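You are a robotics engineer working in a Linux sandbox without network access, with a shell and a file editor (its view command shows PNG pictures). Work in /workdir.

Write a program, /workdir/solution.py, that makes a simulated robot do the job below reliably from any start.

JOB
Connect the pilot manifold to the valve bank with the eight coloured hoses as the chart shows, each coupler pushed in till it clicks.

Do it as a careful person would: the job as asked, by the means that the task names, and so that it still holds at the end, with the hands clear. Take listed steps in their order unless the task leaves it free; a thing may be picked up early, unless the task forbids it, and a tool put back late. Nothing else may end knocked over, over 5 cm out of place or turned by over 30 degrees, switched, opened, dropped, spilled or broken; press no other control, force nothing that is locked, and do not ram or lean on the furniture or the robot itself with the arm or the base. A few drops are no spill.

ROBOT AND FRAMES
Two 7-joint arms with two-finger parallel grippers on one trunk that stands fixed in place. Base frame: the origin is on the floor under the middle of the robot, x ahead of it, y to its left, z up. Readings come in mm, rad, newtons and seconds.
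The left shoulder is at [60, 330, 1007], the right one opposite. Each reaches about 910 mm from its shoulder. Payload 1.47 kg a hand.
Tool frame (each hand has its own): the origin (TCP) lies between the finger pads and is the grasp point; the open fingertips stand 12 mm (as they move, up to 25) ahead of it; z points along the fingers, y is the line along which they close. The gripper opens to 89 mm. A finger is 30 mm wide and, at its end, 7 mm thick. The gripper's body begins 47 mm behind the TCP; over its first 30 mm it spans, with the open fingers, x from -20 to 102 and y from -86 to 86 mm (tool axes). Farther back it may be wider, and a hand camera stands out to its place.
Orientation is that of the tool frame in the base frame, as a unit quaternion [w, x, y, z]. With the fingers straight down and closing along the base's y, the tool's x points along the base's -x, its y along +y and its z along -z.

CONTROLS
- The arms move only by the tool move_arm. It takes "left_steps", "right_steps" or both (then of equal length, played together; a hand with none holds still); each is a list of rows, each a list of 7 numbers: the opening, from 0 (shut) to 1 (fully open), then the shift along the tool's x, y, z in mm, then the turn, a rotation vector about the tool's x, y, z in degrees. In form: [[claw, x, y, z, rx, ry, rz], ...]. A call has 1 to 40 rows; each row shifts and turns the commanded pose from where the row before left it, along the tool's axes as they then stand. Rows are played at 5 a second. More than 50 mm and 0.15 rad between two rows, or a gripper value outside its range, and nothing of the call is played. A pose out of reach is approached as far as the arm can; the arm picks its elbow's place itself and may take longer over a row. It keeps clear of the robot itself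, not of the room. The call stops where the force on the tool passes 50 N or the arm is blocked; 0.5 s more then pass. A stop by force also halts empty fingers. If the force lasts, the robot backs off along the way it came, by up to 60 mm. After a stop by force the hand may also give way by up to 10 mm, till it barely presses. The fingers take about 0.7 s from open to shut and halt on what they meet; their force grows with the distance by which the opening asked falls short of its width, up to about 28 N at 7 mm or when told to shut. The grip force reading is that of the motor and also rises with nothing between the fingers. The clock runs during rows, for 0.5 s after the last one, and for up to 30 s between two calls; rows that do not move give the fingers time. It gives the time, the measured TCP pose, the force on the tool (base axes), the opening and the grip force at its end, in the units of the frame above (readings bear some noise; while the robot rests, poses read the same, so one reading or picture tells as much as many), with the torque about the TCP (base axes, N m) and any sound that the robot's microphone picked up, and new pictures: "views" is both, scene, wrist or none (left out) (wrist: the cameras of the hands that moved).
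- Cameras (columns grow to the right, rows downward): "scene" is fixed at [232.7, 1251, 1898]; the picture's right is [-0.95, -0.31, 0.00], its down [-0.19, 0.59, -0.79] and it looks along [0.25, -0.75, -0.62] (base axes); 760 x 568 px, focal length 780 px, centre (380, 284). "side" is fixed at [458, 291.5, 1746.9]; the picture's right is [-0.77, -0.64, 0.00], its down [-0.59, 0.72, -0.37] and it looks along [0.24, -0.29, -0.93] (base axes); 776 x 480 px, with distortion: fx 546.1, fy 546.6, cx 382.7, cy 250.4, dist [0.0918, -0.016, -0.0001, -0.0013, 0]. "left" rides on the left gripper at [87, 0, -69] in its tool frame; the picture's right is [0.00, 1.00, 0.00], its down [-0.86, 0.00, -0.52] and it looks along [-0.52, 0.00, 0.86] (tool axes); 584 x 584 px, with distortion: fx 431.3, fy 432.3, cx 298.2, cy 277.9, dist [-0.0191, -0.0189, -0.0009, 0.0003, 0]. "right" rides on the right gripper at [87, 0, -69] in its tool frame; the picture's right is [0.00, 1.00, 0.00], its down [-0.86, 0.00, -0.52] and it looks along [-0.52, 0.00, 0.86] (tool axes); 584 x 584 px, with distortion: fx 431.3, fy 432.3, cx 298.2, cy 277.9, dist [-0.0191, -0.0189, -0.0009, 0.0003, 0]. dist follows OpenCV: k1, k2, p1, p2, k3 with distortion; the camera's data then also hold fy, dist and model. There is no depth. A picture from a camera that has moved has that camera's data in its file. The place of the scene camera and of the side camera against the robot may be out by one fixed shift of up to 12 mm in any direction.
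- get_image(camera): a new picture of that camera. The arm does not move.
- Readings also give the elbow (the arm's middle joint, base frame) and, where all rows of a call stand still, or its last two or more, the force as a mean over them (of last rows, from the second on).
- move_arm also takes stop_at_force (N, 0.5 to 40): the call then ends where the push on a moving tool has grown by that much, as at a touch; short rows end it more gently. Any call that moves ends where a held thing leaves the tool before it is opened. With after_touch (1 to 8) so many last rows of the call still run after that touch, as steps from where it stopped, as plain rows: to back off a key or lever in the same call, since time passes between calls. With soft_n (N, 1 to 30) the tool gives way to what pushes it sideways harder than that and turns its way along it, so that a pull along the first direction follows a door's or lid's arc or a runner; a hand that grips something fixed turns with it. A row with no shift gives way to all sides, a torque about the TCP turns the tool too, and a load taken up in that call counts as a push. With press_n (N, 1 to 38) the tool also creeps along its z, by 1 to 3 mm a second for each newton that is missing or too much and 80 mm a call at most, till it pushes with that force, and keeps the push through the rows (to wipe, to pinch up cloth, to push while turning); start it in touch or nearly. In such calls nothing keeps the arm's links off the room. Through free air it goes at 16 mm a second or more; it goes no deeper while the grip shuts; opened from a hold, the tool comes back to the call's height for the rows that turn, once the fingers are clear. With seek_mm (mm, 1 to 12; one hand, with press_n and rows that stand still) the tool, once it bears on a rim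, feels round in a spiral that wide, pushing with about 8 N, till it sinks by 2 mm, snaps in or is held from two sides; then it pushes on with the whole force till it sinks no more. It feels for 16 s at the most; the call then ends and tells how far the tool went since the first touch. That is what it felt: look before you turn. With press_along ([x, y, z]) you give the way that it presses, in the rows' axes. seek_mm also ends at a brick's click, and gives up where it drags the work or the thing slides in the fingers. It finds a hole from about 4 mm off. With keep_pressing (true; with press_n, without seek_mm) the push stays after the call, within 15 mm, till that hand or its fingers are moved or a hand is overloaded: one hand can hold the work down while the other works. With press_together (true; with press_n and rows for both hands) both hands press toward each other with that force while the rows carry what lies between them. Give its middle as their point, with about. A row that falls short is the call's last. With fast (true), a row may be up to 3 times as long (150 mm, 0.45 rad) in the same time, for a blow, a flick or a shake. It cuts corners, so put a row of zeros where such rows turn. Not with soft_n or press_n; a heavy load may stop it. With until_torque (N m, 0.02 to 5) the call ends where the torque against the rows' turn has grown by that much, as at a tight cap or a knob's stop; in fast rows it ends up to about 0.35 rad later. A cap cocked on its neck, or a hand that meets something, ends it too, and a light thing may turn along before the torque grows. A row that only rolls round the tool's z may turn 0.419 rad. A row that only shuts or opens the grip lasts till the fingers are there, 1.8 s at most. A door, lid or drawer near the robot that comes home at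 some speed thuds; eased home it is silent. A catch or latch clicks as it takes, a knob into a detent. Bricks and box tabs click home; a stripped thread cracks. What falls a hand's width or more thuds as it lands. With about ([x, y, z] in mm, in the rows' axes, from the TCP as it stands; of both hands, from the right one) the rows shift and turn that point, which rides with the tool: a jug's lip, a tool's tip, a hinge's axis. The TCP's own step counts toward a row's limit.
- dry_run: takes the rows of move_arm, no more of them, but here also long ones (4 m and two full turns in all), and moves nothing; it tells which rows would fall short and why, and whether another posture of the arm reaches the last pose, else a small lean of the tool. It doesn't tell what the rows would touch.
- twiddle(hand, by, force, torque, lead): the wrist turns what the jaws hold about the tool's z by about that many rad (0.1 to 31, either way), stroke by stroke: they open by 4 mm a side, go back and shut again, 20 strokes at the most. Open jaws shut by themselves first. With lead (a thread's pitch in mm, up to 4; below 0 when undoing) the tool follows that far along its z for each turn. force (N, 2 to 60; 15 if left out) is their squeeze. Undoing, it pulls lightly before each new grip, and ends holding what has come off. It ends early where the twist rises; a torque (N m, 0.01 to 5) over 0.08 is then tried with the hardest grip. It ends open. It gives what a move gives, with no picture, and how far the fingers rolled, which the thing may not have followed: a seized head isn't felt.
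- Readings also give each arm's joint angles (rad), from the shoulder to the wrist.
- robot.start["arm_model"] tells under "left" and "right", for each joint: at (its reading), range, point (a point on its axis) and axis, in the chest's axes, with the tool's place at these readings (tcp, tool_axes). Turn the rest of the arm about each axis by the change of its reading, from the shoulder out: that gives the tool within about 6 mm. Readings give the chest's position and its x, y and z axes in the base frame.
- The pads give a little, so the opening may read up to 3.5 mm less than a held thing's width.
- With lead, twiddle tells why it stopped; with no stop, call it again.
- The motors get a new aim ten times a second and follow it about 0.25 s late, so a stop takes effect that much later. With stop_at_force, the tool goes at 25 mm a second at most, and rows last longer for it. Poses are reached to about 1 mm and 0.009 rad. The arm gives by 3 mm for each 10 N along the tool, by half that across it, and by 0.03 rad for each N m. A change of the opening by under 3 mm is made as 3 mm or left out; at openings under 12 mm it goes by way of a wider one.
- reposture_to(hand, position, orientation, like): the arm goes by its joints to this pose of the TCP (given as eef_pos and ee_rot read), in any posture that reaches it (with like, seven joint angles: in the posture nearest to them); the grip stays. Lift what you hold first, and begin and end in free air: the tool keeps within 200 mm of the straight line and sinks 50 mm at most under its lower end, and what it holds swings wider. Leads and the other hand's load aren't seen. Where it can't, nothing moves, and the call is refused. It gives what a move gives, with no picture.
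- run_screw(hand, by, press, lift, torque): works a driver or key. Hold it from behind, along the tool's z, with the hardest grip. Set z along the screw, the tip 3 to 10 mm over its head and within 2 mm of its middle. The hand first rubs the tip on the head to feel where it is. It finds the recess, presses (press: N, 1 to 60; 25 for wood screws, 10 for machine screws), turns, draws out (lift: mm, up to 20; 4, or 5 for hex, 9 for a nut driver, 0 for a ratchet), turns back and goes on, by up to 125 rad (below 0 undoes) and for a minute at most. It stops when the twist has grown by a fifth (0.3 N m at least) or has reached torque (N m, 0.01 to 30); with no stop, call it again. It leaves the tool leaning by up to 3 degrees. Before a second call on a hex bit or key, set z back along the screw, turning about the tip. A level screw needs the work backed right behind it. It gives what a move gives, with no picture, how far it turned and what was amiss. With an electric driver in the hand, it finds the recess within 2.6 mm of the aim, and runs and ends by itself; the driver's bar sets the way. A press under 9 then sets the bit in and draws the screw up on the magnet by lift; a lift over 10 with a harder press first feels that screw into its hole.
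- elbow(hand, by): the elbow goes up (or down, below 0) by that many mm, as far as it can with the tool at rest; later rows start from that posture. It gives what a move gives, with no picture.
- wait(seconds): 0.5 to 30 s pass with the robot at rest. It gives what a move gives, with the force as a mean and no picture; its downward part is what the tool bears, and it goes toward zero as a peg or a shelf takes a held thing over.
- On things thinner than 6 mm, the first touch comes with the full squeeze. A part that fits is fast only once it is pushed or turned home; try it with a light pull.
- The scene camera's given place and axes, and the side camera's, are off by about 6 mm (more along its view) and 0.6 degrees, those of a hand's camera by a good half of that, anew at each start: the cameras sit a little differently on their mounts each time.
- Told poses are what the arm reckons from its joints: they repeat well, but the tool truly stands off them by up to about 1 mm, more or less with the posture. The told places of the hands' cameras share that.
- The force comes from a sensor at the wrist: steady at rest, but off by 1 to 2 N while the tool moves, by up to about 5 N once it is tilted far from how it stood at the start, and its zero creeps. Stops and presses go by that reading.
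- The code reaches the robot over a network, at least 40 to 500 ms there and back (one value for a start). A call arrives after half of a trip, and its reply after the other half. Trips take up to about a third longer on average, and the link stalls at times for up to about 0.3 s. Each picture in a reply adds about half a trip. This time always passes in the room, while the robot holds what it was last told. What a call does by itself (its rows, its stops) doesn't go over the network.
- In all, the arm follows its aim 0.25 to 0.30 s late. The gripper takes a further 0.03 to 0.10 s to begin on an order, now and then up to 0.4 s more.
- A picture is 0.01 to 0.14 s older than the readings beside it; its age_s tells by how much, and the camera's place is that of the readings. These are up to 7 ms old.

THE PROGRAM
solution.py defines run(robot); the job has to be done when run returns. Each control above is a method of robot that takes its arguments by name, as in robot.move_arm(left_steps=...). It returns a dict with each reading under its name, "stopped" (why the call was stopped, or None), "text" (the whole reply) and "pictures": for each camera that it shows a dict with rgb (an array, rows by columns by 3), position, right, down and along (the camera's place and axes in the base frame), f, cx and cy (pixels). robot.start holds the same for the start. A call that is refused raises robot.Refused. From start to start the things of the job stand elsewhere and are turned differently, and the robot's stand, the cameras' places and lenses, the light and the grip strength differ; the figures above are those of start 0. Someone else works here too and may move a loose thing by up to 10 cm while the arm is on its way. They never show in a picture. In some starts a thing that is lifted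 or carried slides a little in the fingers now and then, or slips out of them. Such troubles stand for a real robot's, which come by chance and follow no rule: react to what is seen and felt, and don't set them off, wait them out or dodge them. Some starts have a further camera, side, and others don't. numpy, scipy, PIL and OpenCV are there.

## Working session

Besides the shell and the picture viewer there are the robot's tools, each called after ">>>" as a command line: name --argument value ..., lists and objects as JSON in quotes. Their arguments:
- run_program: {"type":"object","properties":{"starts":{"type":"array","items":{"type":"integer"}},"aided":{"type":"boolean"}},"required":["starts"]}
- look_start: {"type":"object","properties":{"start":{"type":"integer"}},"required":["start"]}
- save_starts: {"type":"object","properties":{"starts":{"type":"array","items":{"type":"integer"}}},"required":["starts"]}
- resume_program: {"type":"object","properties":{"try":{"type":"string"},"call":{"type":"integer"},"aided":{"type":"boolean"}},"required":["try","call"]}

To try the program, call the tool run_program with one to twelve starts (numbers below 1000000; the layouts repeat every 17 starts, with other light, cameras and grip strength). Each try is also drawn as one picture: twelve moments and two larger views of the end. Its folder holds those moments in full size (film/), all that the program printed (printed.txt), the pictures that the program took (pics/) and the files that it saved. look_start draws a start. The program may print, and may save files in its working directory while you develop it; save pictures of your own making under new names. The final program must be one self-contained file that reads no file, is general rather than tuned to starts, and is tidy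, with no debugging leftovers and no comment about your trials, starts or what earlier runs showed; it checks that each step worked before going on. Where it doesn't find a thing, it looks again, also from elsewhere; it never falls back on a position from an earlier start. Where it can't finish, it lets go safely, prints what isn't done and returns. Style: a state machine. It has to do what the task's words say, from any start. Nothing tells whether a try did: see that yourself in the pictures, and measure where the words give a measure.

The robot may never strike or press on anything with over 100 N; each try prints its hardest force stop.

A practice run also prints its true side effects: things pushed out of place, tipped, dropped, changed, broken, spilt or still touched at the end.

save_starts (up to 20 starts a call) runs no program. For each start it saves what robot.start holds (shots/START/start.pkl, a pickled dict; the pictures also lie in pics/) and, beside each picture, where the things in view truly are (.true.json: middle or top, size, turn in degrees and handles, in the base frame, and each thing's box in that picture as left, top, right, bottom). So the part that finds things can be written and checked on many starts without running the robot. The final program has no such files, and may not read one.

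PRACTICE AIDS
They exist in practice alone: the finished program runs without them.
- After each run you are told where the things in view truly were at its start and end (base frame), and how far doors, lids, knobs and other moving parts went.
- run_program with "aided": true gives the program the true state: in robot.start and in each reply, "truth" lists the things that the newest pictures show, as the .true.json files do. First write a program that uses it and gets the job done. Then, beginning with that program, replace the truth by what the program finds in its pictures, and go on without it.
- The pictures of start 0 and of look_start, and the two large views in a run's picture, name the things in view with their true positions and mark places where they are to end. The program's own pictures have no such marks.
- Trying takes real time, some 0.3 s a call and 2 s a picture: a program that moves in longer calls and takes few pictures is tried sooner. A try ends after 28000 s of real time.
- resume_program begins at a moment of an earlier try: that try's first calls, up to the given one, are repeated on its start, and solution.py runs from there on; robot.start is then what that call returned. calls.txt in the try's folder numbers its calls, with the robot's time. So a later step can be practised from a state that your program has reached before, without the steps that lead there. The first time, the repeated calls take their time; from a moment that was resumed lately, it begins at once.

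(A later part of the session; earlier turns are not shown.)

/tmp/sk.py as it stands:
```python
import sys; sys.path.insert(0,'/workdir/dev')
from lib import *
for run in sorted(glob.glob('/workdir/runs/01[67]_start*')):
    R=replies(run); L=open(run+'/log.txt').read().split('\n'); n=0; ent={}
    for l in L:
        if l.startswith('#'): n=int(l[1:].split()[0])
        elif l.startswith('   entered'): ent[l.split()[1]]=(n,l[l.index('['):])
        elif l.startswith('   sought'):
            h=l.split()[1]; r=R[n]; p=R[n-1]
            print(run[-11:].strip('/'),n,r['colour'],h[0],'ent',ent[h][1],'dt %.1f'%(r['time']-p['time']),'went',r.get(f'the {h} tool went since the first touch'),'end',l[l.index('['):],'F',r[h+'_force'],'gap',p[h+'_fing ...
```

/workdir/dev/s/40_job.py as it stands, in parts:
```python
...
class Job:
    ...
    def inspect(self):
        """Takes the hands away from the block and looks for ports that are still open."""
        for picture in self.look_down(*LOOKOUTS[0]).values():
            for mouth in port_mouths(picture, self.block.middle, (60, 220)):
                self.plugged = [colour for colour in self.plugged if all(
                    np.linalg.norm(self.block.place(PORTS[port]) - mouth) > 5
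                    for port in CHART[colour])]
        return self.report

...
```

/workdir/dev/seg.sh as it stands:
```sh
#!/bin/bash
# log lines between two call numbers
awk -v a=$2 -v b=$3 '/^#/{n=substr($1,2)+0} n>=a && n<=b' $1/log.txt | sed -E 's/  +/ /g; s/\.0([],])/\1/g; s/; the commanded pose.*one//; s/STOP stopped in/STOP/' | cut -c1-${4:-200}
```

View /tmp/m.png

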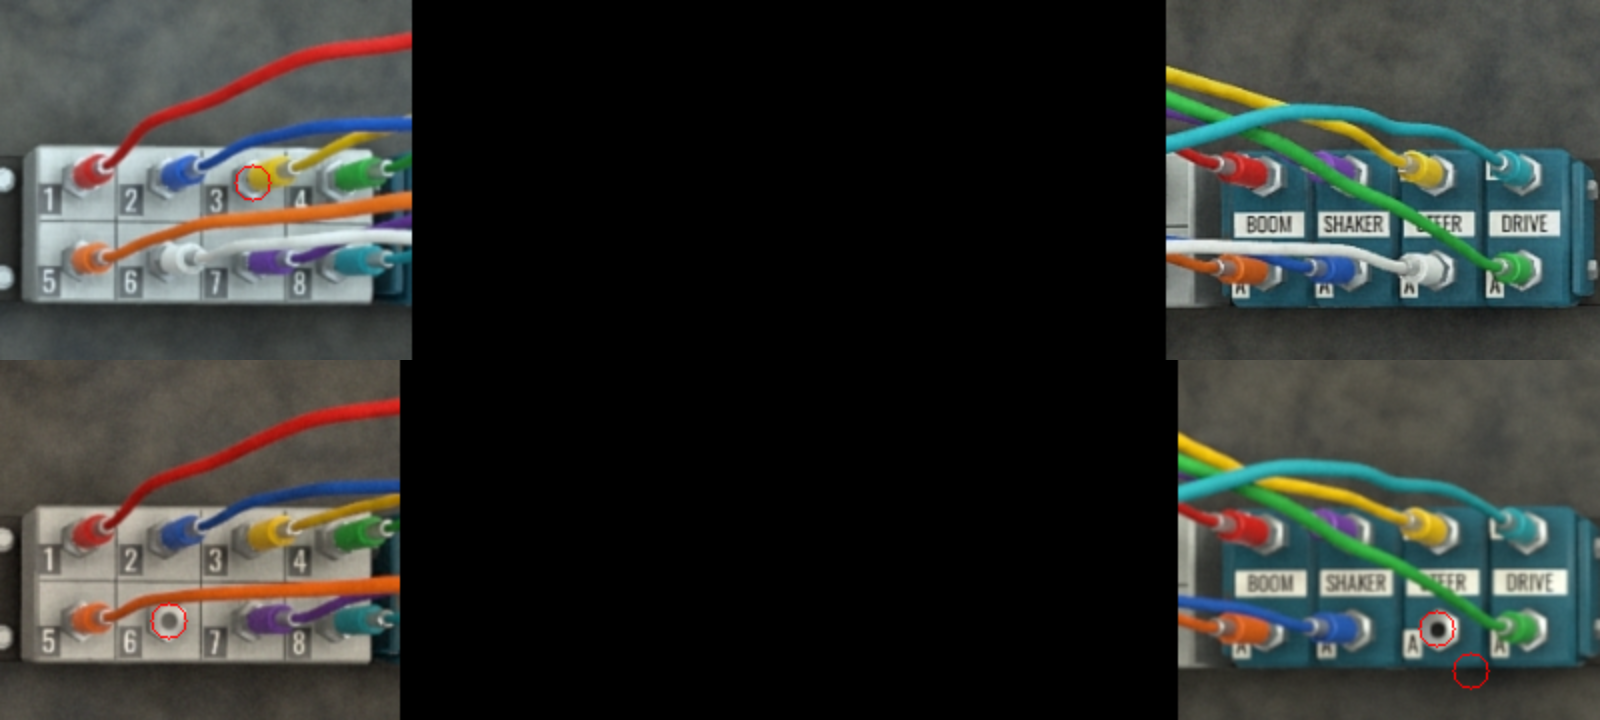

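```bash
cd /workdir && sed -i 's/- mouth) > 5$/- mouth) > 2.5/' dev/s/40_job.py && grep -n "mouth) >" dev/s/40_job.py; sed -i 's/01\[67\]_start/019_start/' /tmp/sk.py; python3 /tmp/sk.py | sed -E 's/  +/ /g; s/stopped in row 2.*/ok/'; grep -h "entered" runs/019_start*/log.txt | tr -d '[]' | awk '{print $5}' | sort -n | awk '{a[NR]=$1} END{print NR, a[1], a[int(NR/2)], a[int(NR*0.85)], a[int(NR*.9)], a[NR]}'; grep -h -B1 -A0 "STOP TOUCH" runs/019_start*/log.txt | grep -c "snap"; for s in 1702 1704 1706 1707 1709 1710 1711 1713; do awk '/STATE/{s=$2} /^#/ && s=="latch"{n++; if(/snap/)k++} END{printf "%d/%d ",k,n}' runs/019_start$s/log.txt; done
```

```text
558:                    np.linalg.norm(self.block.place(PORTS[port]) - mouth) > 2.5
9_start1702 445 white l ent [-0.1 -0.4 9.7] dt 3.1 went [-0.6, 0.1, -9.4] end [-1. -0.2 -0. ] F [0.2, 0.1, 1.0] gap 16.0 16.0 ok
9_start1702 447 white r ent [-1.4 0.1 9.3] dt 14.9 went [0.4, 0.6, -1.3] end [-1.4 0.2 -0.2] F [-0.3, -0.1, -0.8] gap 14.3 14.3 ok
9_start1704 396 white l ent [-0.2 0.9 10.1] dt 10.7 went [0.5, 0.3, -0.8] end [ 0.3 1.1 -0.2] F [-0.8, 0.7, 0.7] gap 14.4 14.4 ok
9_start1706 112 yellow r ent [-0.9 -0.7 12.4] dt 3.2 went [-0.4, -0.4, -9.1] end [-1.4 -1.1 3.1] F [-0.2, -1.1, 2.3] gap 14.4 14.4 ok
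9_start1706 443 white r ent [-0.2 -0.5 11.4] dt 3.2 went [-0.9, -0.2, -9.9] end [-1.4 -0.9 0.9] F [-0.4, -0.5, 1.2] gap 16.5 16.5 ok
9_start1707 146 green r ent [-0.8 0.7 9.7] dt 18.0 went [-3.2, 2.4, -0.6] end [-3.5 3.2 0.2] F [0.4, 5.4, 9.2] gap 16.7 14.8 
9_start1707 190 purple l ent [ 0.6 -0.4 9.5] dt 18.0 went [-2.7, 1.8, -1.9] end [-2.5 1.6 -2.2] F [7.0, -10.2, 6.0] gap 16.7 14.8 
9_start1709 394 white l ent [ 0.6 0.2 12.1] dt 5.8 went [-4.5, 0.7, -13.2] end [-3.7 0.8 -0.7] F [-0.2, -0.1, 1.3] gap 16.8 14.4 ok
9_start1710 395 white l ent [-0.7 0.3 8.3] dt 14.9 went [0.8, 0.0, -1.2] end [-0. -0.1 -1.5] F [-0.8, 0.5, -0.4] gap 14.4 14.4 ok
124 -0.2 0.6 1.3 1.8 12.4
124
16/16 16/16 16/21 16/16 16/16 16/16 14/14 14/14 
```

```bash
cd /workdir && dev/seg.sh runs/019_start1707 142 153 200; dev/seg.sh runs/019_start1707 186 196 200; dev/seg.sh runs/019_start1706 231 240 200
```

```text
#142 move t=322.6 | l [708.3 36.7 858.3] F[-0.5 -0.3 -0.4] g15.6 | r [ 657.9 -178. 858.8] F[-1.5 4.3 2. ] g16.3 PIC 
 port left [-0.2 0. 0. ]
 port right [-0.2 -0.1 0. ]
#143 move t=324.3 | l [708.3 36.9 830.1] F[-0.3 -0.3 -0.8] g15.6 | r [ 657.4 -177.9 829.6] F[-2.1 4.4 2.6] g16.3 PIC 
 STATE enter green
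#144 move t=326.9 | l [708.3 37.2 816.7] F[-0.4 0.1 -0.6] g15.6
 entered left [ 0.1 -0. 0.9]
#145 move t=329.1 STOP TOUCH | r [ 657. -177.3 824.7] F[-1.4 5.1 2.5] g16.7
 entered right [-0.8 0.7 9.7]
#146 move t=347.1 | r [ 654.3 -174.8 815.2] F[0.4 5.4 9.2] g14.8
 sought right [-3.5 3.2 0.2]
 STATE shift_grips green
#147 move t=348.2 | l [708.2 37.3 817. ] F[-0.5 -0.7 -0.3] g26.0
#148 move t=349.4 | l [715.7 34. 842.5] F[-0.5 -0.7 0. ] g26.0
#149 move t=350.5 | l [715.8 34.3 842.7] F[-0.5 -0.2 -0.1] g8.0
#150 move t=352.1 | r [ 654.3 -174.8 815.3] F[-1.6 4.8 3. ] g25.6
#151 move t=353.3 | r [ 666.1 -175.9 838.4] F[-2.3 4.2 2.8] g25.6
#152 move t=354.3 | r [ 669. -175.1 843. ] F[-2.1 3.9 2.7] g25.6
#153 move t=355.4 | r [ 669. -175.2 843.1] F[-2. 3.8 2.7] g8.0
 STATE latch green
#186 move t=436.4 | l [539.8 64.5 900.3] F[-0.4 -0.4 -0.4] g16.7 | r [539.9 -65. 900.4] F[-2. 2.4 2. ] g14.4 PIC 
 held left [-6.3 0. 24.3] -1.21 0.33 world [554. 47.6 888.2]
 held right [-4.1 -0. 19.3] 2.85 0.26 world [551.4 -51.5 891.7]
 STATE line_up purple
#187 move t=440.2 | l [659.6 86.1 858.9] F[-0.8 -0.4 -0.5] g16.7 | r [711.3 -85.3 857.8] F[-1.6 4.2 2.5] g14.4 PIC 
 port left [-0. 0.2 0. ]
 port right [-0.3 -0.2 0. ]
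#188 move t=441.8 | l [659.6 84.7 831.2] F[-0.6 -0.8 -0.4] g16.7 | r [709.9 -84.4 829.1] F[-1.2 4.5 2.9] g14.4 PIC 
 STATE enter purple
#189 move t=444.2 STOP TOUCH | l [660. 84.8 825.8] F[-1.3 -0.1 0.5] g16.7
 entered left [ 0.6 -0.4 9.5]
#190 move t=462.2 | l [656.9 86.8 814.1] F[ 7. -10.2 6. ] g14.8
 sought left [-2.5 1.6 -2.2]
#191 move t=464.5 | r [709.7 -84.5 815.7] F[-1.5 6.4 5.6] g14.4
 entered right [-0.7 0.8 1.4]
 STATE shift_grips purple
#192 move t=466.6 | l [656.9 86.6 814.6] F[-0.7 -0.8 -0.2] g25.6
#193 move t=467.7 | l [670.2 87.2 834.9] F[-0.8 -0.7 -0.5] g25.6
 OFF left 10.7 1.34
#194 move t=468.7 | l [671.9 81.3 843.5] F[-0.7 -0.8 -0.4] g25.6
#195 move t=469.8 | l [671.8 81.2 843.6] F[-0.7 -0.5 -0.6] g8.0
#196 move t=471.8 | r [709.7 -84.6 815.6] F[-1.5 4.3 2.7] g26.4
#231 move t=598.3 | r [596.4 261.1 865.7] F[-0.2 -0.3 -0.1] g88.5
#232 move t=600.1 | r [596.3 261.1 865.9] F[-0.1 -0.8 0.1] g15.6
 STATE bring blue
#233 move t=603.8 STOP row 12 (right hand): the held thing left the tool HEARD thud | l [ 570.3 140.2 1170. ] F[-0.3 0.2 0.4] g16.5 | r [541.1 -65.2 900.7] F[-0.1 -0.4 0.1] g0.0
 TROUBLE stopped in row 12 (right hand): the held thing left the tool
 STATE bring blue
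#234 move t=604.7 STOP row 1 (right hand): the held thing left the tool | l [ 570.2 140.4 1170.3] F[-0.4 0.2 0.1] g16.5 | r [540.1 -64.9 900.7] F[-0.3 -0.5 0. ] g0.0
 TROUBLE stopped in row 1 (right hand): the held thing left the tool
 STATE bring blue
#235 move t=605.9 | l [ 570.3 140.4 1170.3] F[-0.3 0. 0.3] g16.5 | r [540.1 -64.9 900.8] F[-0.3 -0.6 0.1] g0.0
 STATE turn_level blue
#236 repo t=607.7 | l [ 559.8 143.6 1086.4] F[-0.1 0.8 -0.2] g16.5
#237 repo t=609.4 | l [ 550.1 147. 1003.3] F[ 0.1 0.1 -0.1] g16.5
#238 repo t=611.8 | l [539.6 150.3 919.3] F[0.8 0.3 0.4] g16.8
 STATE gauge blue
#239 move t=613.5 | l [540.4 63.9 900.7] F[0.7 0.4 0.1] g16.8 | r [540.2 -65.1 900.8] F[-0.1 -0.5 0.1] g0.0 PIC 
 held left [-5.4 -0. 24.2] -0.93 0.4 world [554.8 47. 889.6]
 STATE turn_up blue
#240 move t=616.3 | r [540.3 -65.1 900.8] F[-0.1 -0.5 0.1] g88.8
```

```bash
cd /workdir && awk '/STATE/{s=$2} /^#/ && s=="latch"' runs/019_start1706/log.txt | sed -E 's/  +/ /g' | cut -c1-150 | head -14; for s in 1702 1704 1706 1707 1709 1710 1711 1713; do cat runs/019_start$s/printed.txt | grep -i "force" | head -2; awk '/STATE/{s=$2} /^#/ && s=="latch" && /snap/' runs/019_start$s/log.txt | sed -E 's/.*\| . \[ *[-0-9.]+ +[-0-9.]+ +([0-9.]+) *\].*/\1/' | tr '\n' ' '; echo; done
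```

```text
#66 move t=161.3 STOP TOUCH HEARD snap | l [718.2 173.2 835. ] F[-4.3 1.8 2.4] g8.1
#67 move t=164.1 STOP TOUCH HEARD snap | r [721.1 -36.3 835.5] F[-3.8 -2.6 2. ] g8.1
#119 move t=298.9 STOP TOUCH HEARD snap | l [718.3 81.1 835.3] F[-3.8 3.3 2.1] g8.1
#120 move t=301.6 STOP TOUCH HEARD snap | r [ 722.1 -128.3 835.3] F[-2.3 -1.3 1.8] g8.1
#162 move t=412.2 STOP TOUCH HEARD snap | l [718.5 35.1 834.9] F[-3.4 3. 2.7] g8.1
#163 move t=414.8 STOP TOUCH HEARD snap | r [ 671.8 -174. 835.4] F[-3.4 -1.5 1.6] g8.1
#205 move t=523.8 STOP TOUCH HEARD snap | l [674.8 81.1 834.8] F[-3.2 2.4 3.4] g8.1
#206 move t=526.7 STOP TOUCH HEARD snap | r [722.1 -82.2 835.5] F[-3.8 -2.9 1.8] g8.1
#270 move t=694.1 STOP TOUCH HEARD snap | l [718.7 127. 834.8] F[-3.6 1.4 2.3] g8.1
#271 move t=696.8 STOP TOUCH HEARD snap | r [672.2 -81.9 835.3] F[-3.8 -2.4 2.3] g8.1
#345 move t=892.6 STOP TOUCH HEARD snap | l [675.4 34.5 835. ] F[-2.6 2.5 2.8] g8.1
#346 move t=895.0 STOP TOUCH | r [ 727.6 -179. 837.9] F[-6.5 -0.8 3.1] g8.4
#347 move t=896.9 | r [ 727.5 -179. 838.2] F[-0.3 -0.2 0.3] g26.1
#348 move t=898.1 | r [ 729.4 -180.6 840.7] F[-0.1 -0.3 0.2] g26.1
836.5 835.9 836.5 835.9 836.1 836.2 836.3 835.7 836.1 836.1 836.2 836.3 836.3 836.1 836. 836. 
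837.3 835.8 837.2 836.4 837.1 836.6 837.3 835.9 836.8 836.3 837.4 836. 837.2 835.8 837.4 836. 
835. 835.5 835.3 835.3 834.9 835.4 834.8 835.5 834.8 835.3 835. 836.1 834.8 835.6 834.8 835.4 
835.8 835.8 835.8 835.4 835.3 835.9 835.3 835.8 835.4 835.9 835.3 836.3 835.9 835.6 835.6 835.8 
834.7 835.8 834.9 836. 835. 836. 834.8 836.1 834.9 836.1 835.1 836.6 835.2 835.7 835.2 835.7 
836.2 835.4 835.9 835.6 835.9 835.8 835.7 835.2 836. 835.6 836.3 836.4 836.1 835.5 835.6 835.7 
838.2 835.8 838. 836. 837.7 836.1 838.1 835.7 837.8 836.2 837.7 836.5 838.3 836.3 
835.8 836.1 835.9 836. 835.6 836.2 835.7 835.8 835.7 836.2 836.1 836.4 836. 836. 
```

```bash
cd /workdir; ls dev dev/s; wc -l dev/s/*; cat dev/build.sh; cat dev/s/00_head.py dev/s/10_arms.py
```

```text
dev:
ba.py
base.py
base2.py
brief.sh
build.sh
cam.py
data.py
e1.py
e2.py
e3.py
e4.py
e5.py
flow.py
gauges.py
inject.py
kin.py
kin2.py
lg.sh
lib.py
maps.py
mkresume.sh
mont.py
poses.py
s
seg.sh
show.py
tail.py

dev/s:
00_head.py
10_arms.py
20_vision.py
30_plan.py
40_job.py
  141 dev/s/00_head.py
  181 dev/s/10_arms.py
  296 dev/s/20_vision.py
  108 dev/s/30_plan.py
  573 dev/s/40_job.py
 1299 total
#!/bin/bash
# dev build: parts + logging tail (+ optional experiment file)
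cd /workdir; cat dev/s/*.py dev/tail.py "$@" > solution.py; python3 -m py_compile solution.py
"""Connects the pilot manifold to the valve bank with the eight coloured hoses.

For each hose, one hand takes a coupler off the table and lets the hose hang, and the other hand
catches the second coupler. Both couplers are then set into their ports and pushed till they click.
Lengths are in mm, angles in degrees and forces in N.
"""
from collections import Counter, namedtuple
from contextlib import suppress

import cv2
import numpy as np
from scipy import ndimage
from scipy.optimize import least_squares, minimize
from scipy.spatial.transform import Rotation

# The chart, in an order that leaves the way to each port open: the far row before the near one.
CHART = {
    'red': ('1', 'BOOM B'),
    'yellow': ('3', 'STEER B'),
    'green': ('4', 'DRIVE A'),
    'purple': ('7', 'SHAKER B'),
    'blue': ('2', 'SHAKER A'),
    'teal': ('8', 'DRIVE B'),
    'orange': ('5', 'BOOM A'),
    'white': ('6', 'STEER A'),
}
HUES = {'red': 0, 'orange': 21, 'yellow': 52, 'green': 130, 'teal': 190, 'blue': 221, 'purple': 265}

# The port mouths, from the middle of the block that the manifold and the valve bank make up.
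PORTS = {str(i + 1): (22 if i < 4 else -22, 171 - 46 * (i % 4), 0) for i in range(8)}
PORTS.update({f'{valve} {row}': (25 if row == 'B' else -25, -33 - 46 * i, 0)
              for i, valve in enumerate(('BOOM', 'SHAKER', 'STEER', 'DRIVE')) for row in 'AB'})
PORT_HEIGHT = 49          # of the mouths over the table
TABLE_REACH = (200, 615)  # from the block's middle to the table's front edge and to its ends
BENCH_HEIGHT = 740        # rough height of the table, to begin the search with

# A coupler from its tip to its hose: each part's start and end along the axis, radius and surface.
METAL, SLEEVE, COLOURED, FRINGE = range(4)
COUPLER = ((-26.5, -14, 3.2, METAL), (-14, -7, 8.0, METAL), (-7, 14, 8.0, SLEEVE),
           (14, 15, 7.3, COLOURED), (15, 25.7, 3.8, METAL), (25.7, 36, 2.7, COLOURED))
TIP = 26.5                # from a coupler's middle to its tip
NIPPLE = 12.5             # how deep a coupler goes in
LYING = 7                 # height of a lying coupler's axis
ON_TABLE, HANGING, IN_OTHER_HAND, IN_OWN_HAND = range(4)    # how a hand's camera sees a coupler

HANDS = ('left', 'right')
SIDE = {'left': 1, 'right': -1}
OTHER = {'left': 'right', 'right': 'left'}
FULL_GAP = 89
FINGERTIP = 23            # how far the nearly shut fingers reach past the TCP
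LEAN = 14                 # of the fingers to a held coupler; it keeps the wrist off the table

# Joint angles typical of an arm that reaches down, in level from the front, and from the side.
FROM_ABOVE = (0, 0, 0, 2, 0, 1, 0)
LEVEL = (-0.55, 1.05, 1.0, 2.35, 0.02, -1.2, -0.8)
SIDEWAYS = (-0.4, 1.0, 0.3, 1.6, 1.4, 1.2, -2.4)

X, Y, Z = np.eye(3)
Pose = namedtuple('Pose', 'at axes')
Coupler = namedtuple('Coupler', 'middle axis')    # the axis points from the tip to the hose
Grasp = namedtuple('Grasp', 'hand pose gap square')   # square: fit to plug in, not just to drag


# ---------------------------------------------------------------------------------- geometry

def vec(*values):
    return np.array(values, float)


def unit(vector):
    return vector / np.linalg.norm(vector)


def turn(axis, degrees):
    return Rotation.from_rotvec(axis * np.radians(degrees)).as_matrix()


def heading(yaw):
    return turn(Z, yaw) @ X


def facing(yaw, raised):
    """Tool axes with the fingers raised from straight down toward a heading, the camera on top."""
    return turn(Z, yaw) @ turn(Y, -raised) @ np.diag([1.0, -1.0, -1.0])


def holding(axis, ahead):
    """Tool axes for holding a coupler along an axis, with the fingers coming along 'ahead'."""
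    axis = unit(axis)
    ahead = unit(ahead - axis * (axis @ ahead))
    return np.column_stack([axis, np.cross(ahead, axis), ahead]) @ turn(Y, -LEAN)


def shifted(pose, by):
    return Pose(pose.at + by, pose.axes)


def between(first, last, share):
    twist = Rotation.from_matrix(first.axes.T @ last.axes).as_rotvec()
    return Pose(first.at + (last.at - first.at) * share,
                first.axes @ Rotation.from_rotvec(twist * share).as_matrix())


def angle_between(first, last):
    return np.degrees(Rotation.from_matrix(first.axes.T @ last.axes).magnitude())


def alike(first, last, distance, angle):
    return np.linalg.norm(last.at - first.at) < distance and angle_between(first, last) < angle


def box_corners(low, high):
    return np.array([(x, y, z) for x in (low[0], high[0]) for y in (low[1], high[1])
                     for z in (low[2], high[2])], float)


class Block:
    """The manifold and the valve bank on their common base plate."""

    def __init__(self, x, y, z, yaw):
        self.middle, self.yaw, self.axes = vec(x, y, z), yaw, turn(Z, yaw)
        self.table = z - PORT_HEIGHT

    def place(self, points):
        return self.middle + np.asarray(points, float) @ self.axes.T

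    def ports(self):
        return self.place(list(PORTS.values()))

    def outline(self):
        plate = box_corners((-52, -240, -PORT_HEIGHT), (52, 220, -PORT_HEIGHT))
        return self.place(np.vstack([plate, box_corners((-50, -208, -8), (50, 200, 0))]))

    def distance(self, points, with_hoses):
        """How far points are from the block, or from it and the hoses that arch over it."""
        local = (points - self.middle) @ self.axes
        beyond = np.abs(local) - (45, 195, 240 if with_hoses else 0)
        beyond[local[:, 2] < 0, 2] = 0
        return np.linalg.norm(np.maximum(beyond, 0), axis=1)


# -------------------------------------------------------------------------------------- arms

class Trouble(Exception):
    """A step went wrong: a coupler slipped, or an arm was stopped or can't get there."""


class Refusal(Trouble):
    """The robot has not taken an order."""


def feels(options):
    """Whether a move is one that is meant to end at a touch."""
    return 'stop_at_force' in options or 'press_n' in options


class ArmModel:
    """The kinematics of one arm."""

    def __init__(self, start, hand):
        model = start['arm_model'][hand]
        chest, origin = np.array(start['chest axes'], float).T, vec(*start['chest position'])
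        self.zero = vec(*model['at'])
        self.low, self.high = (np.array(model['range']) + (0.08, -0.08)).T
        self.low[3] = 0.55    # the elbow stays a little bent
        self.points = np.array(model['point']) @ chest.T + origin
        self.axes = np.array([unit(vec(*axis)) for axis in model['axis']]) @ chest.T
        self.tool = Pose(chest @ model['tcp'] + origin,
                         Rotation.from_matrix(chest @ np.array(model['tool_axes']).T).as_matrix())

    def forward(self, angles):
        """The tool's pose, and a point and the axis of each joint."""
        turns = Rotation.from_rotvec(self.axes * (angles - self.zero)[:, None]).as_matrix()
        rotation, shift, points, axes = np.eye(3), np.zeros(3), [], []
        for point, axis, step in zip(self.points, self.axes, turns):
            points.append(rotation @ point + shift)
            axes.append(rotation @ axis)
            rotation = rotation @ step
            shift = points[-1] - rotation @ point
        tool = Pose(rotation @ self.tool.at + shift, rotation @ self.tool.axes)
        return tool, np.array(points), np.array(axes)

    def solve(self, pose, angles):
        """Joint angles for a pose near the given ones, or None. Without axes the wrist stays."""
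        angles = vec(*angles)
        for _ in range(60):
            tool, points, axes = self.forward(angles)
            error, slope = pose.at - tool.at, np.cross(axes, tool.at - points).T
            if pose.axes is None:
                slope[:, 4:] = 0
            else:
                error = np.r_[error, 200 * cv2.Rodrigues(pose.axes @ tool.axes.T)[0].ravel()]
                slope = np.vstack([slope, 200 * axes.T])
            size = np.linalg.norm(error)
            if size < 0.5:
                return angles
            for _ in range(2):
                damped = slope @ slope.T + 100 * np.eye(len(error))
                step = slope.T @ np.linalg.solve(damped, error * min(1, 80 / size))
                slope[:, np.where(step < 0, angles <= self.low, angles >= self.high)] = 0
            angles = np.clip(angles + step, self.low, self.high)
        return None


class Arms:
    """Moves both arms to poses in the base frame and keeps their latest readings."""

    def __init__(self, robot):
        self.robot, self.readings = robot, dict(robot.start)
        self.model = {hand: ArmModel(robot.start, hand) for hand in HANDS}
        self.opening = {hand: 1.0 for hand in HANDS}
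        self.heard = ''

    def pose(self, hand):
        w, x, y, z = self.readings[hand + '_ee_rot']
        axes = Rotation.from_quat([x, y, z, w]).as_matrix()
        return Pose(vec(*self.readings[hand + '_eef_pos']), axes)

    def angles(self, hand):
        return vec(*self.readings[hand + '_joint angles'])

    def gap(self, hand):
        return self.readings[hand + '_finger_gap']

    def holds_sleeve(self, hand):
        return self.opening[hand] == 0 and 12.5 < self.gap(hand) < 18.5

    def holds_something(self, hand):
        return self.opening[hand] == 0 and self.gap(hand) > 2.5

    def sounds(self):
        """What has been heard since this was last asked."""
        heard, self.heard = self.heard, ''
        return heard

    def call(self, control, **arguments):
        try:
            reply = getattr(self.robot, control)(**arguments)
        except self.robot.Refused as refusal:
            raise Refusal(f'{control} was refused: {refusal}') from None
        self.readings.update(reply)
        self.heard += str(reply.get('heard') or '')
        if reply.get('stopped') and not feels(arguments):
            raise Trouble(reply['stopped'])
        return reply

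    def play(self, paths, still=0, **options):
        """Plays each hand's poses, one to a row, and then some rows at rest."""
        steps = {}
        for hand, path in paths.items():
            rows = []
            for first, last in zip([self.pose(hand)] + path, path):
                twist = Rotation.from_matrix(first.axes.T @ last.axes).as_rotvec(degrees=True)
                rows.append(np.r_[self.opening[hand], (last.at - first.at) @ first.axes, twist])
            rows += [np.r_[self.opening[hand], np.zeros(6)]] * still
            steps[hand + '_steps'] = np.array(rows).tolist()
        count = len(rows)
        for first in range(0, count, 40):
            reply = self.call('move_arm', **{name: rows[first:first + 40]
                                             for name, rows in steps.items()},
                              **(options if first + 40 >= count else {}))
        return reply

    def move(self, ways, speed=200, **options):
        """Moves each hand straight from pose to pose along its way, the hands in step."""
        paths = {hand: [] for hand in ways}
        for goals in zip(*ways.values()):
            legs = {hand: (paths[hand][-1] if paths[hand] else self.pose(hand), goal)
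                    for hand, goal in zip(ways, goals)}
            rows = int(max(max(np.linalg.norm(last.at - first.at) * 5 / speed,
                               angle_between(first, last) / 8)
                           for first, last in legs.values())) + 1
            for hand, leg in legs.items():
                paths[hand] += [between(*leg, (row + 1) / rows) for row in range(rows)]
        reply = self.play(paths, **options)
        for hand, path in paths.items():
            off = np.linalg.norm(self.pose(hand).at - path[-1].at), angle_between(self.pose(hand), path[-1])  # DEV
            if not feels(options) and (off[0] > 6 or off[1] > 4): note('OFF', hand, *off)  # DEV
            if not feels(options) and not alike(self.pose(hand), path[-1], 20, 12):
                raise Trouble(f'the {hand} hand does not get to {path[-1].at.round()}')
        return reply

    def go(self, hand, *way, **options):
        return self.move({hand: way}, **options)

    def go_exactly(self, hand, goal, **options):
        """Goes to a pose, and once more if a push has left the arm off its commanded pose."""
        self.go(hand, goal, **options)
        if not alike(self.pose(hand), goal, 2.5, 2):
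            self.go(hand, goal, **options)

    def glide(self, hand, goal, seconds):
        """A move that starts and ends so softly that a hanging hose doesn't swing."""
        times = np.linspace(0, 1, round(5 * seconds) + 1)[1:]
        shares = times - np.sin(2 * np.pi * times) / (2 * np.pi)
        self.play({hand: [between(self.pose(hand), goal, share) for share in shares]})

    def grip(self, hand, gap):
        self.opening[hand] = gap / FULL_GAP
        self.play({hand: []}, still=1)

    def take_posture(self, hand, goal, posture):
        """If the arm is far from a posture, changes to it while the tool goes straight to a pose."""
        model, first = self.model[hand], self.angles(hand)
        start, last = self.pose(hand), model.solve(goal, posture)
        if last is None:
            raise Trouble(f'the {hand} arm cannot reach {goal.at.round()}')
        if all(np.abs(last - first) < (1.1,) * 6 + (2.4,)) and angle_between(start, goal) < 135:
            return
        for share in (1 / 3, 2 / 3):
            place = Pose(start.at + (goal.at - start.at) * share, None)
            angles = model.solve(place, first + (last - first) * share)
            if angles is not None:
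                with suppress(Refusal):
                    self.reposture(hand, model.forward(angles)[0], angles)
        self.reposture(hand, goal, last)

    def reposture(self, hand, pose, angles):
        x, y, z, w = Rotation.from_matrix(pose.axes).as_quat().tolist()
        self.call('reposture_to', hand=hand, position=pose.at.tolist(), orientation=[w, x, y, z],
                  like=angles.tolist())
```

```bash
cd /workdir; cat dev/s/20_vision.py
```

```text
# ------------------------------------------------------------------------------------ vision

class Picture:
    """A hand camera's picture, corrected for its mount, in units of the table's colour."""

    def __init__(self, data, mount=(0,) * 6, grey=1):
        axes = np.array([data['right'], data['down'], data['along']], float)
        self.position = np.asarray(data['position'], float) + mount[:3] @ axes
        self.axes = Rotation.from_rotvec(np.radians(mount[3:])).as_matrix() @ axes
        self.data, self.grey = data, grey

    def pixels(self):
        return (np.asarray(self.data['rgb']) / self.grey).astype(np.float32)

    def project(self, points):
        local = (points - self.position) @ self.axes.T
        depth = np.maximum(local[..., 2], 1)
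        x, y = local[..., 0] / depth, local[..., 1] / depth
        square = np.minimum(x * x + y * y, 1.5)
        k1, k2, p1, p2, k3 = self.data.get('dist', (0,) * 5)
        gain = 1 + square * (k1 + square * (k2 + square * k3))
        u = x * gain + 2 * p1 * x * y + p2 * (square + 2 * x * x)
        v = y * gain + 2 * p2 * x * y + p1 * (square + 2 * y * y)
        return np.stack([u * self.data['f'] + self.data['cx'],
                         v * self.data.get('fy', self.data['f']) + self.data['cy']], axis=-1)

    def from_above(self, xs, ys, z):
        """The picture laid on a level grid (rows along x), and which cells it covers."""
        x, y = np.meshgrid(xs, ys, indexing='ij')
        uv = self.project(np.stack([x, y, np.full(x.shape, z)], axis=-1)).astype(np.float32)
        image = self.pixels()
        seen = np.all((uv > 1) & (uv < vec(*image.shape[1::-1]) - 2), axis=-1)
        return cv2.remap(image, uv, None, cv2.INTER_LINEAR, borderMode=cv2.BORDER_REPLICATE), seen


def ramp(values, low, high):
    return np.clip((values - low) / (high - low), 0, 1)


def paint(image, colour, view=ON_TABLE):
    """How much each pixel looks like a hose's colour, from 0 to 1."""
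    hue, saturation, value = cv2.split(cv2.cvtColor(image, cv2.COLOR_RGB2HSV))
    if colour == 'white':
        pale = ramp(value, 1.4, 2.0) if view == ON_TABLE else ramp(value, 1.2, 1.9)
        if view == HANGING:    # its side gets little light, but it stands out from the table
            around = cv2.medianBlur(np.uint8(np.clip(80 * value, 1, 255)), 121) / 80
            pale = np.maximum(pale, ramp(value / around, 1.12, 1.32))
        return pale * ramp(saturation, 0.4, 0.3)
    off = np.abs((hue - HUES[colour] + 180) % 360 - 180)
    width = 18 if colour == 'yellow' else 11
    return (off < width) * ramp(saturation, 0.25, 0.5) * ramp(saturation * value, 0.1, 0.25)


def port_mouths(picture, middle, reach):
    """Centres of the dark round mouths within a reach (x, y) of a point, on that point's level."""
    fine = 2
    xs, ys = (middle[i] + np.arange(-reach[i], reach[i], 1 / fine) for i in (0, 1))
    image, seen = picture.from_above(xs, ys, middle[2])
    light = cv2.GaussianBlur((image * picture.grey).mean(axis=2) + 40, (0, 0), 0.8)
    angles = np.arange(24) * np.pi / 12
    rays = np.column_stack([np.cos(angles), np.sin(angles)]) * fine

    def ring(radius):
        steps = np.rint(-radius * rays).astype(int)
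        return np.array([np.roll(light, step, axis=(0, 1)) for step in steps], np.float32)

    contrast = np.sort(np.log(ring(5.7) / ring(3.2)), axis=0)[:12].mean(axis=0)
    peaks = (contrast == ndimage.maximum_filter(contrast, 10 * fine)) & (contrast > 0.04)
    radii = np.arange(2.6, 6.3, 0.1)
    basis = np.column_stack([rays / fine, np.ones(len(rays))])
    mouths = []
    for centre in np.argwhere(peaks & ndimage.minimum_filter(seen, 14 * fine)).astype(float):
        for _ in range(2):
            spokes = centre[:, None, None] + rays.T[:, :, None] * radii
            rise = np.gradient(ndimage.map_coordinates(light, spokes, order=1), axis=1)
            weight = np.maximum(rise, 0) ** 3 + 1e-9
            rim = weight @ radii / weight.sum(axis=1)
            circle = np.linalg.lstsq(basis, rim, rcond=None)[0]
            centre += circle[:2] * fine
        if abs(circle[2] - 4.4) < 0.7 and np.std(rim - basis @ circle) < 0.35:
            mouths.append((xs[0] + centre[0] / fine, ys[0] + centre[1] / fine, middle[2]))
    return np.array(mouths).reshape(-1, 3)


def find_block(picture):
    """The block where its pattern of ports fits the mouths in a picture best, or None."""
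    mouths = port_mouths(picture, vec(700, 0, BENCH_HEIGHT + PORT_HEIGHT), (150, 320))
    best, best_score = None, 7
    for yaw in np.arange(-20, 20.1, 1.0):
        pattern = Block(0, 0, 0, yaw).ports()
        for middle in (mouths[:, None] - pattern).reshape(-1, 3):
            off = np.linalg.norm(mouths[:, None] - middle - pattern, axis=2).min(axis=0)
            score = ramp(off, 12, 0).sum()
            if score > best_score:
                best, best_score = Block(*middle, yaw), score
    return best


def calibrate(views, block):
    """Fits the block's place and both cameras' mounts to the ports seen in (hand, data) views."""
    sightings = []
    for hand, data in views:
        picture = Picture(data)
        mouths = port_mouths(picture, block.middle, (80, 220))
        off = np.linalg.norm(mouths[:, None] - block.ports(), axis=2)
        pairs = [(i, j) for i, j in np.argwhere(off < 16) if off[i, j] == off[:, j].min()]
        if len(pairs) > 2:
            found, ports = np.transpose(pairs)
            sightings.append((HANDS.index(hand), data, ports, picture.project(mouths[found])))

    def misfit(values):
        mounts, places = values[:12].reshape(2, 6), Block(*values[12:]).ports()
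        errors = [(mounts * (0.1, 0.1, 0.05, 0.8, 0.8, 0.8)).ravel()]
        for hand, data, ports, pixels in sightings:
            picture = Picture(data, mounts[hand])
            scale = np.linalg.norm(places[ports] - picture.position, axis=1) / data['f']
            errors.append(((picture.project(places[ports]) - pixels) * scale[:, None]).ravel())
        return np.concatenate(errors)

    fit = least_squares(misfit, np.r_[np.zeros(12), block.middle, block.yaw],
                        loss='soft_l1', f_scale=0.5)
    return Block(*fit.x[12:]), dict(zip(HANDS, fit.x[:12].reshape(2, 6)))


class Evidence:
    """What a picture says for and against a coupler of one colour being at a given place."""

    BORDER = 300

    def __init__(self, picture, colour, view=ON_TABLE):
        self.picture = picture
        image = cv2.GaussianBlur(picture.pixels(), (0, 0), 0.7)
        coloured = paint(image, colour, view)
        metal = ramp(image.min(axis=2), 1.2, 1.7)
        sleeve = 2 * coloured - 1
        if colour != 'white':
            metal = metal * (1 - coloured) - coloured
        elif view != ON_TABLE:    # upright metal is as dark as the table, and so is a shaded sleeve
            metal, sleeve = 0.5 - 0.7 * coloured, sleeve * (view != IN_OWN_HAND)
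        layers = np.dstack([metal - 0.15, sleeve, 2 * coloured - 1, -coloured]).astype(np.float32)
        self.layers = np.pad(layers, [(self.BORDER,) * 2] * 2 + [(0, 0)])

    def project(self, points):
        limit = vec(*self.layers.shape[1::-1]) - 30
        return np.clip(self.picture.project(points) + self.BORDER, 30, limit)

    def hide(self, corners):
        """Leaves out the part of the picture that a box covers."""
        outline = cv2.convexHull(np.rint(self.project(corners)).astype(np.int32))
        cv2.fillConvexPoly(self.layers, outline, (0, 0, 0, 0))

    def weigh(self, coupler):
        """Draws the coupler: the pixels that agree less those that don't, and how many it has."""
        offset = self.picture.position - coupler.middle
        across = unit(np.cross(coupler.axis, offset))
        angles = np.arange(16) * np.pi / 8
        circle = (np.outer(np.cos(angles), across)
                  + np.outer(np.sin(angles), np.cross(coupler.axis, across)))
        parts = sorted(COUPLER, key=lambda part: -abs(sum(part[:2]) / 2 - offset @ coupler.axis))
        rims = np.array([[coupler.axis * end + circle * part[2] for end in part[:2]]
                         for part in parts]).reshape(len(parts), -1, 3)
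        outlines = self.project(coupler.middle + rims)
        fringe, fine = 4, 3
        low = outlines.min(axis=(0, 1)).astype(int) - fringe - 1
        high = outlines.max(axis=(0, 1)).astype(int) + fringe + 3
        window = self.layers[low[1]:high[1], low[0]:high[0]]
        drawing = np.zeros((*(high - low)[::-1] * fine, 4), np.uint8)
        for part, outline in zip(parts, outlines):
            corners = cv2.convexHull(np.int32((outline - low + 0.5) * fine))
            cv2.fillConvexPoly(drawing, corners, (255 * np.eye(4)[part[3]]).tolist())
        drawing = cv2.resize(drawing, window.shape[1::-1], interpolation=cv2.INTER_AREA)
        covered = drawing.sum(axis=2).clip(0, 255).astype(np.uint8)
        widened = cv2.dilate(covered, np.ones((2 * fringe + 1,) * 2, np.uint8))
        drawing[..., FRINGE] = widened - covered
        return vec((drawing * window).sum(), covered.sum() + 1) / 255


def fit_coupler(evidences, shape, starts, steps):
    """The coupler shape(values) that suits the pictures best, and how well, up to 1."""
    def cost(values):
        return -sum(evidence.weigh(shape(values))[0] for evidence in evidences)

    values = np.array(min(starts, key=cost), float)
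    for size in (1, 0.4):
        simplex = np.vstack([values, values + np.diag(steps) * size])
        values = minimize(cost, values, method='Nelder-Mead',
                          options=dict(initial_simplex=simplex, xatol=0.1, fatol=2)).x
    coupler = shape(values)
    return coupler, min(np.divide(*evidence.weigh(coupler)) for evidence in evidences)


def round_neck(pictures, coupler, colour):
    """How much of a colour all pictures show close round the neck of a hanging coupler."""
    across = unit(np.cross(coupler.axis, X))
    grid = np.mgrid[-16:17:2, -16:17:2, 16:60:2].reshape(3, -1).T
    offsets = grid @ np.array([across, np.cross(coupler.axis, across), coupler.axis])
    share = np.ones(len(offsets))
    for picture in pictures:
        beside = np.abs(offsets @ unit(np.cross(coupler.axis, picture.position - coupler.middle)))
        pixels = picture.project(coupler.middle + offsets).T[::-1]
        share *= (beside > 5) * ndimage.map_coordinates(paint(picture.pixels(), colour), pixels,
                                                        order=0)
    return share.sum()


class TableMap:
    """The table top as some pictures show it, in cells of a square millimetre."""

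    xs, ys = np.arange(440.0, 1040), np.arange(-660.0, 660)

    def __init__(self, pictures, block, plugged):
        self.pictures, self.table = pictures, block.table
        shape = len(self.xs), len(self.ys)
        self.image, self.source = np.ones((*shape, 3), np.float32), np.full(shape, -1)
        nearest, hidden = np.full(shape, np.inf), np.zeros(shape, bool)
        for index, picture in enumerate(pictures):
            image, seen = picture.from_above(self.xs, self.ys, block.table + LYING)
            away = np.hypot(self.xs[:, None] - picture.position[0], self.ys - picture.position[1])
            better = seen & (away < nearest)
            nearest[better], self.source[better], self.image[better] = (
                away[better], index, image[better])
            hidden[better] = self.shadow(picture.position, block.outline())[better]
        self.image[hidden] = self.image[self.xs < block.middle[0] - TABLE_REACH[0]] = 1
        self.image[:, np.abs(self.ys - block.middle[1]) > TABLE_REACH[1]] = 1
        smooth = cv2.GaussianBlur(self.image, (0, 0), 1)
        things = (smooth.max(axis=2) > 1.6) | (np.ptp(smooth, axis=2) > 0.4)
        for colour in plugged:
            things &= ~ndimage.maximum_filter(paint(smooth, colour) > 0.3, 5)
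        self.chart = self.find_chart(smooth.min(axis=2) > 1.5, block)
        self.things = things | hidden | self.chart

    def cells(self, points):
        index = np.rint(points[..., :2] - (self.xs[0], self.ys[0])).astype(int)
        return (np.clip(index[..., 0], 0, len(self.xs) - 1),
                np.clip(index[..., 1], 0, len(self.ys) - 1))

    def hull(self, cells):
        mask = np.zeros(self.source.shape, np.uint8)
        if len(cells):
            cv2.fillConvexPoly(mask, cv2.convexHull(np.int32(cells[:, ::-1])), 1)
        return mask > 0

    def shadow(self, eye, corners):
        """The cells that a convex body hides from an eye."""
        ground = eye + (corners - eye) * ((self.table - eye[2]) / (corners[:, 2:] - eye[2]))
        return self.hull(ground[:, :2] - (self.xs[0], self.ys[0]))

    def find_chart(self, pale, block):
        """The cells of the chart: the large pale thing behind the block."""
        pale = pale & (self.xs[:, None] > block.middle[0] + 100)
        patches, _ = ndimage.label(ndimage.maximum_filter(ndimage.minimum_filter(pale, 9), 9))
        large = np.bincount(patches.ravel())[patches] > 1300
        return ndimage.maximum_filter(self.hull(np.argwhere((patches > 0) & large)), 5)

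    def likely_headings(self, painted, spot):
        """The headings that a hose may leave a sleeve in: not those that have it at the back."""
        yaws = np.arange(0, 360, 5)
        rays = spot + np.multiply.outer(np.arange(33, 50), [heading(yaw)[:2] for yaw in yaws])
        hose = ndimage.maximum_filter(painted[self.cells(rays)].mean(axis=0), 9, mode='wrap')
        return yaws[(hose > np.roll(hose, len(yaws) // 2) - 0.3) & (yaws % 15 == 0)]

    def couplers(self, colour):
        """The couplers of a colour that lie on the table, the clearest first."""
        painted = paint(self.image, colour) * ~self.chart
        filled = cv2.blur(painted, (13, 13))
        labels, count = ndimage.label(filled > 0.8)
        evidences = [Evidence(picture, colour) for picture in self.pictures]
        found = []
        for cell in ndimage.center_of_mass(filled, labels, range(1, count + 1)):
            spot = np.add(cell, (self.xs[0], self.ys[0]))
            starts = [(*(spot - back * heading(yaw)[:2]), yaw)
                      for yaw in self.likely_headings(painted, spot) for back in (0, 4)]
            coupler, quality = fit_coupler(
                [evidences[self.source[self.cells(spot)]]],
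                lambda v: Coupler(vec(v[0], v[1], self.table + LYING), heading(v[2])),
                starts, (2, 2, 8))
            note('coupler', colour, coupler, quality)  # DEV
            if quality > 0.45:
                found.append((quality, coupler))
        return [coupler for _, coupler in sorted(found, key=lambda item: -item[0])[:2]]

    def stretches(self, colour):
        """Short stretches of a hose, each as its middle and direction, about 30 mm apart."""
        cells = np.argwhere((paint(self.image, colour) > 0.7) & ~self.chart)
        points = cells + (self.xs[0], self.ys[0])
        found = []
        for index in np.unique(cells // 30, axis=0, return_index=True)[1]:
            near = points[np.linalg.norm(points - points[index], axis=1) < 14]
            if len(near) > 60:
                spread, directions = np.linalg.eigh(np.cov(near.T))
                if spread[0] < 7 and spread[1] > 40:
                    found.append(Coupler(vec(*near.mean(axis=0), self.table + LYING),
                                         vec(*directions[:, 1], 0)))
        return found
```

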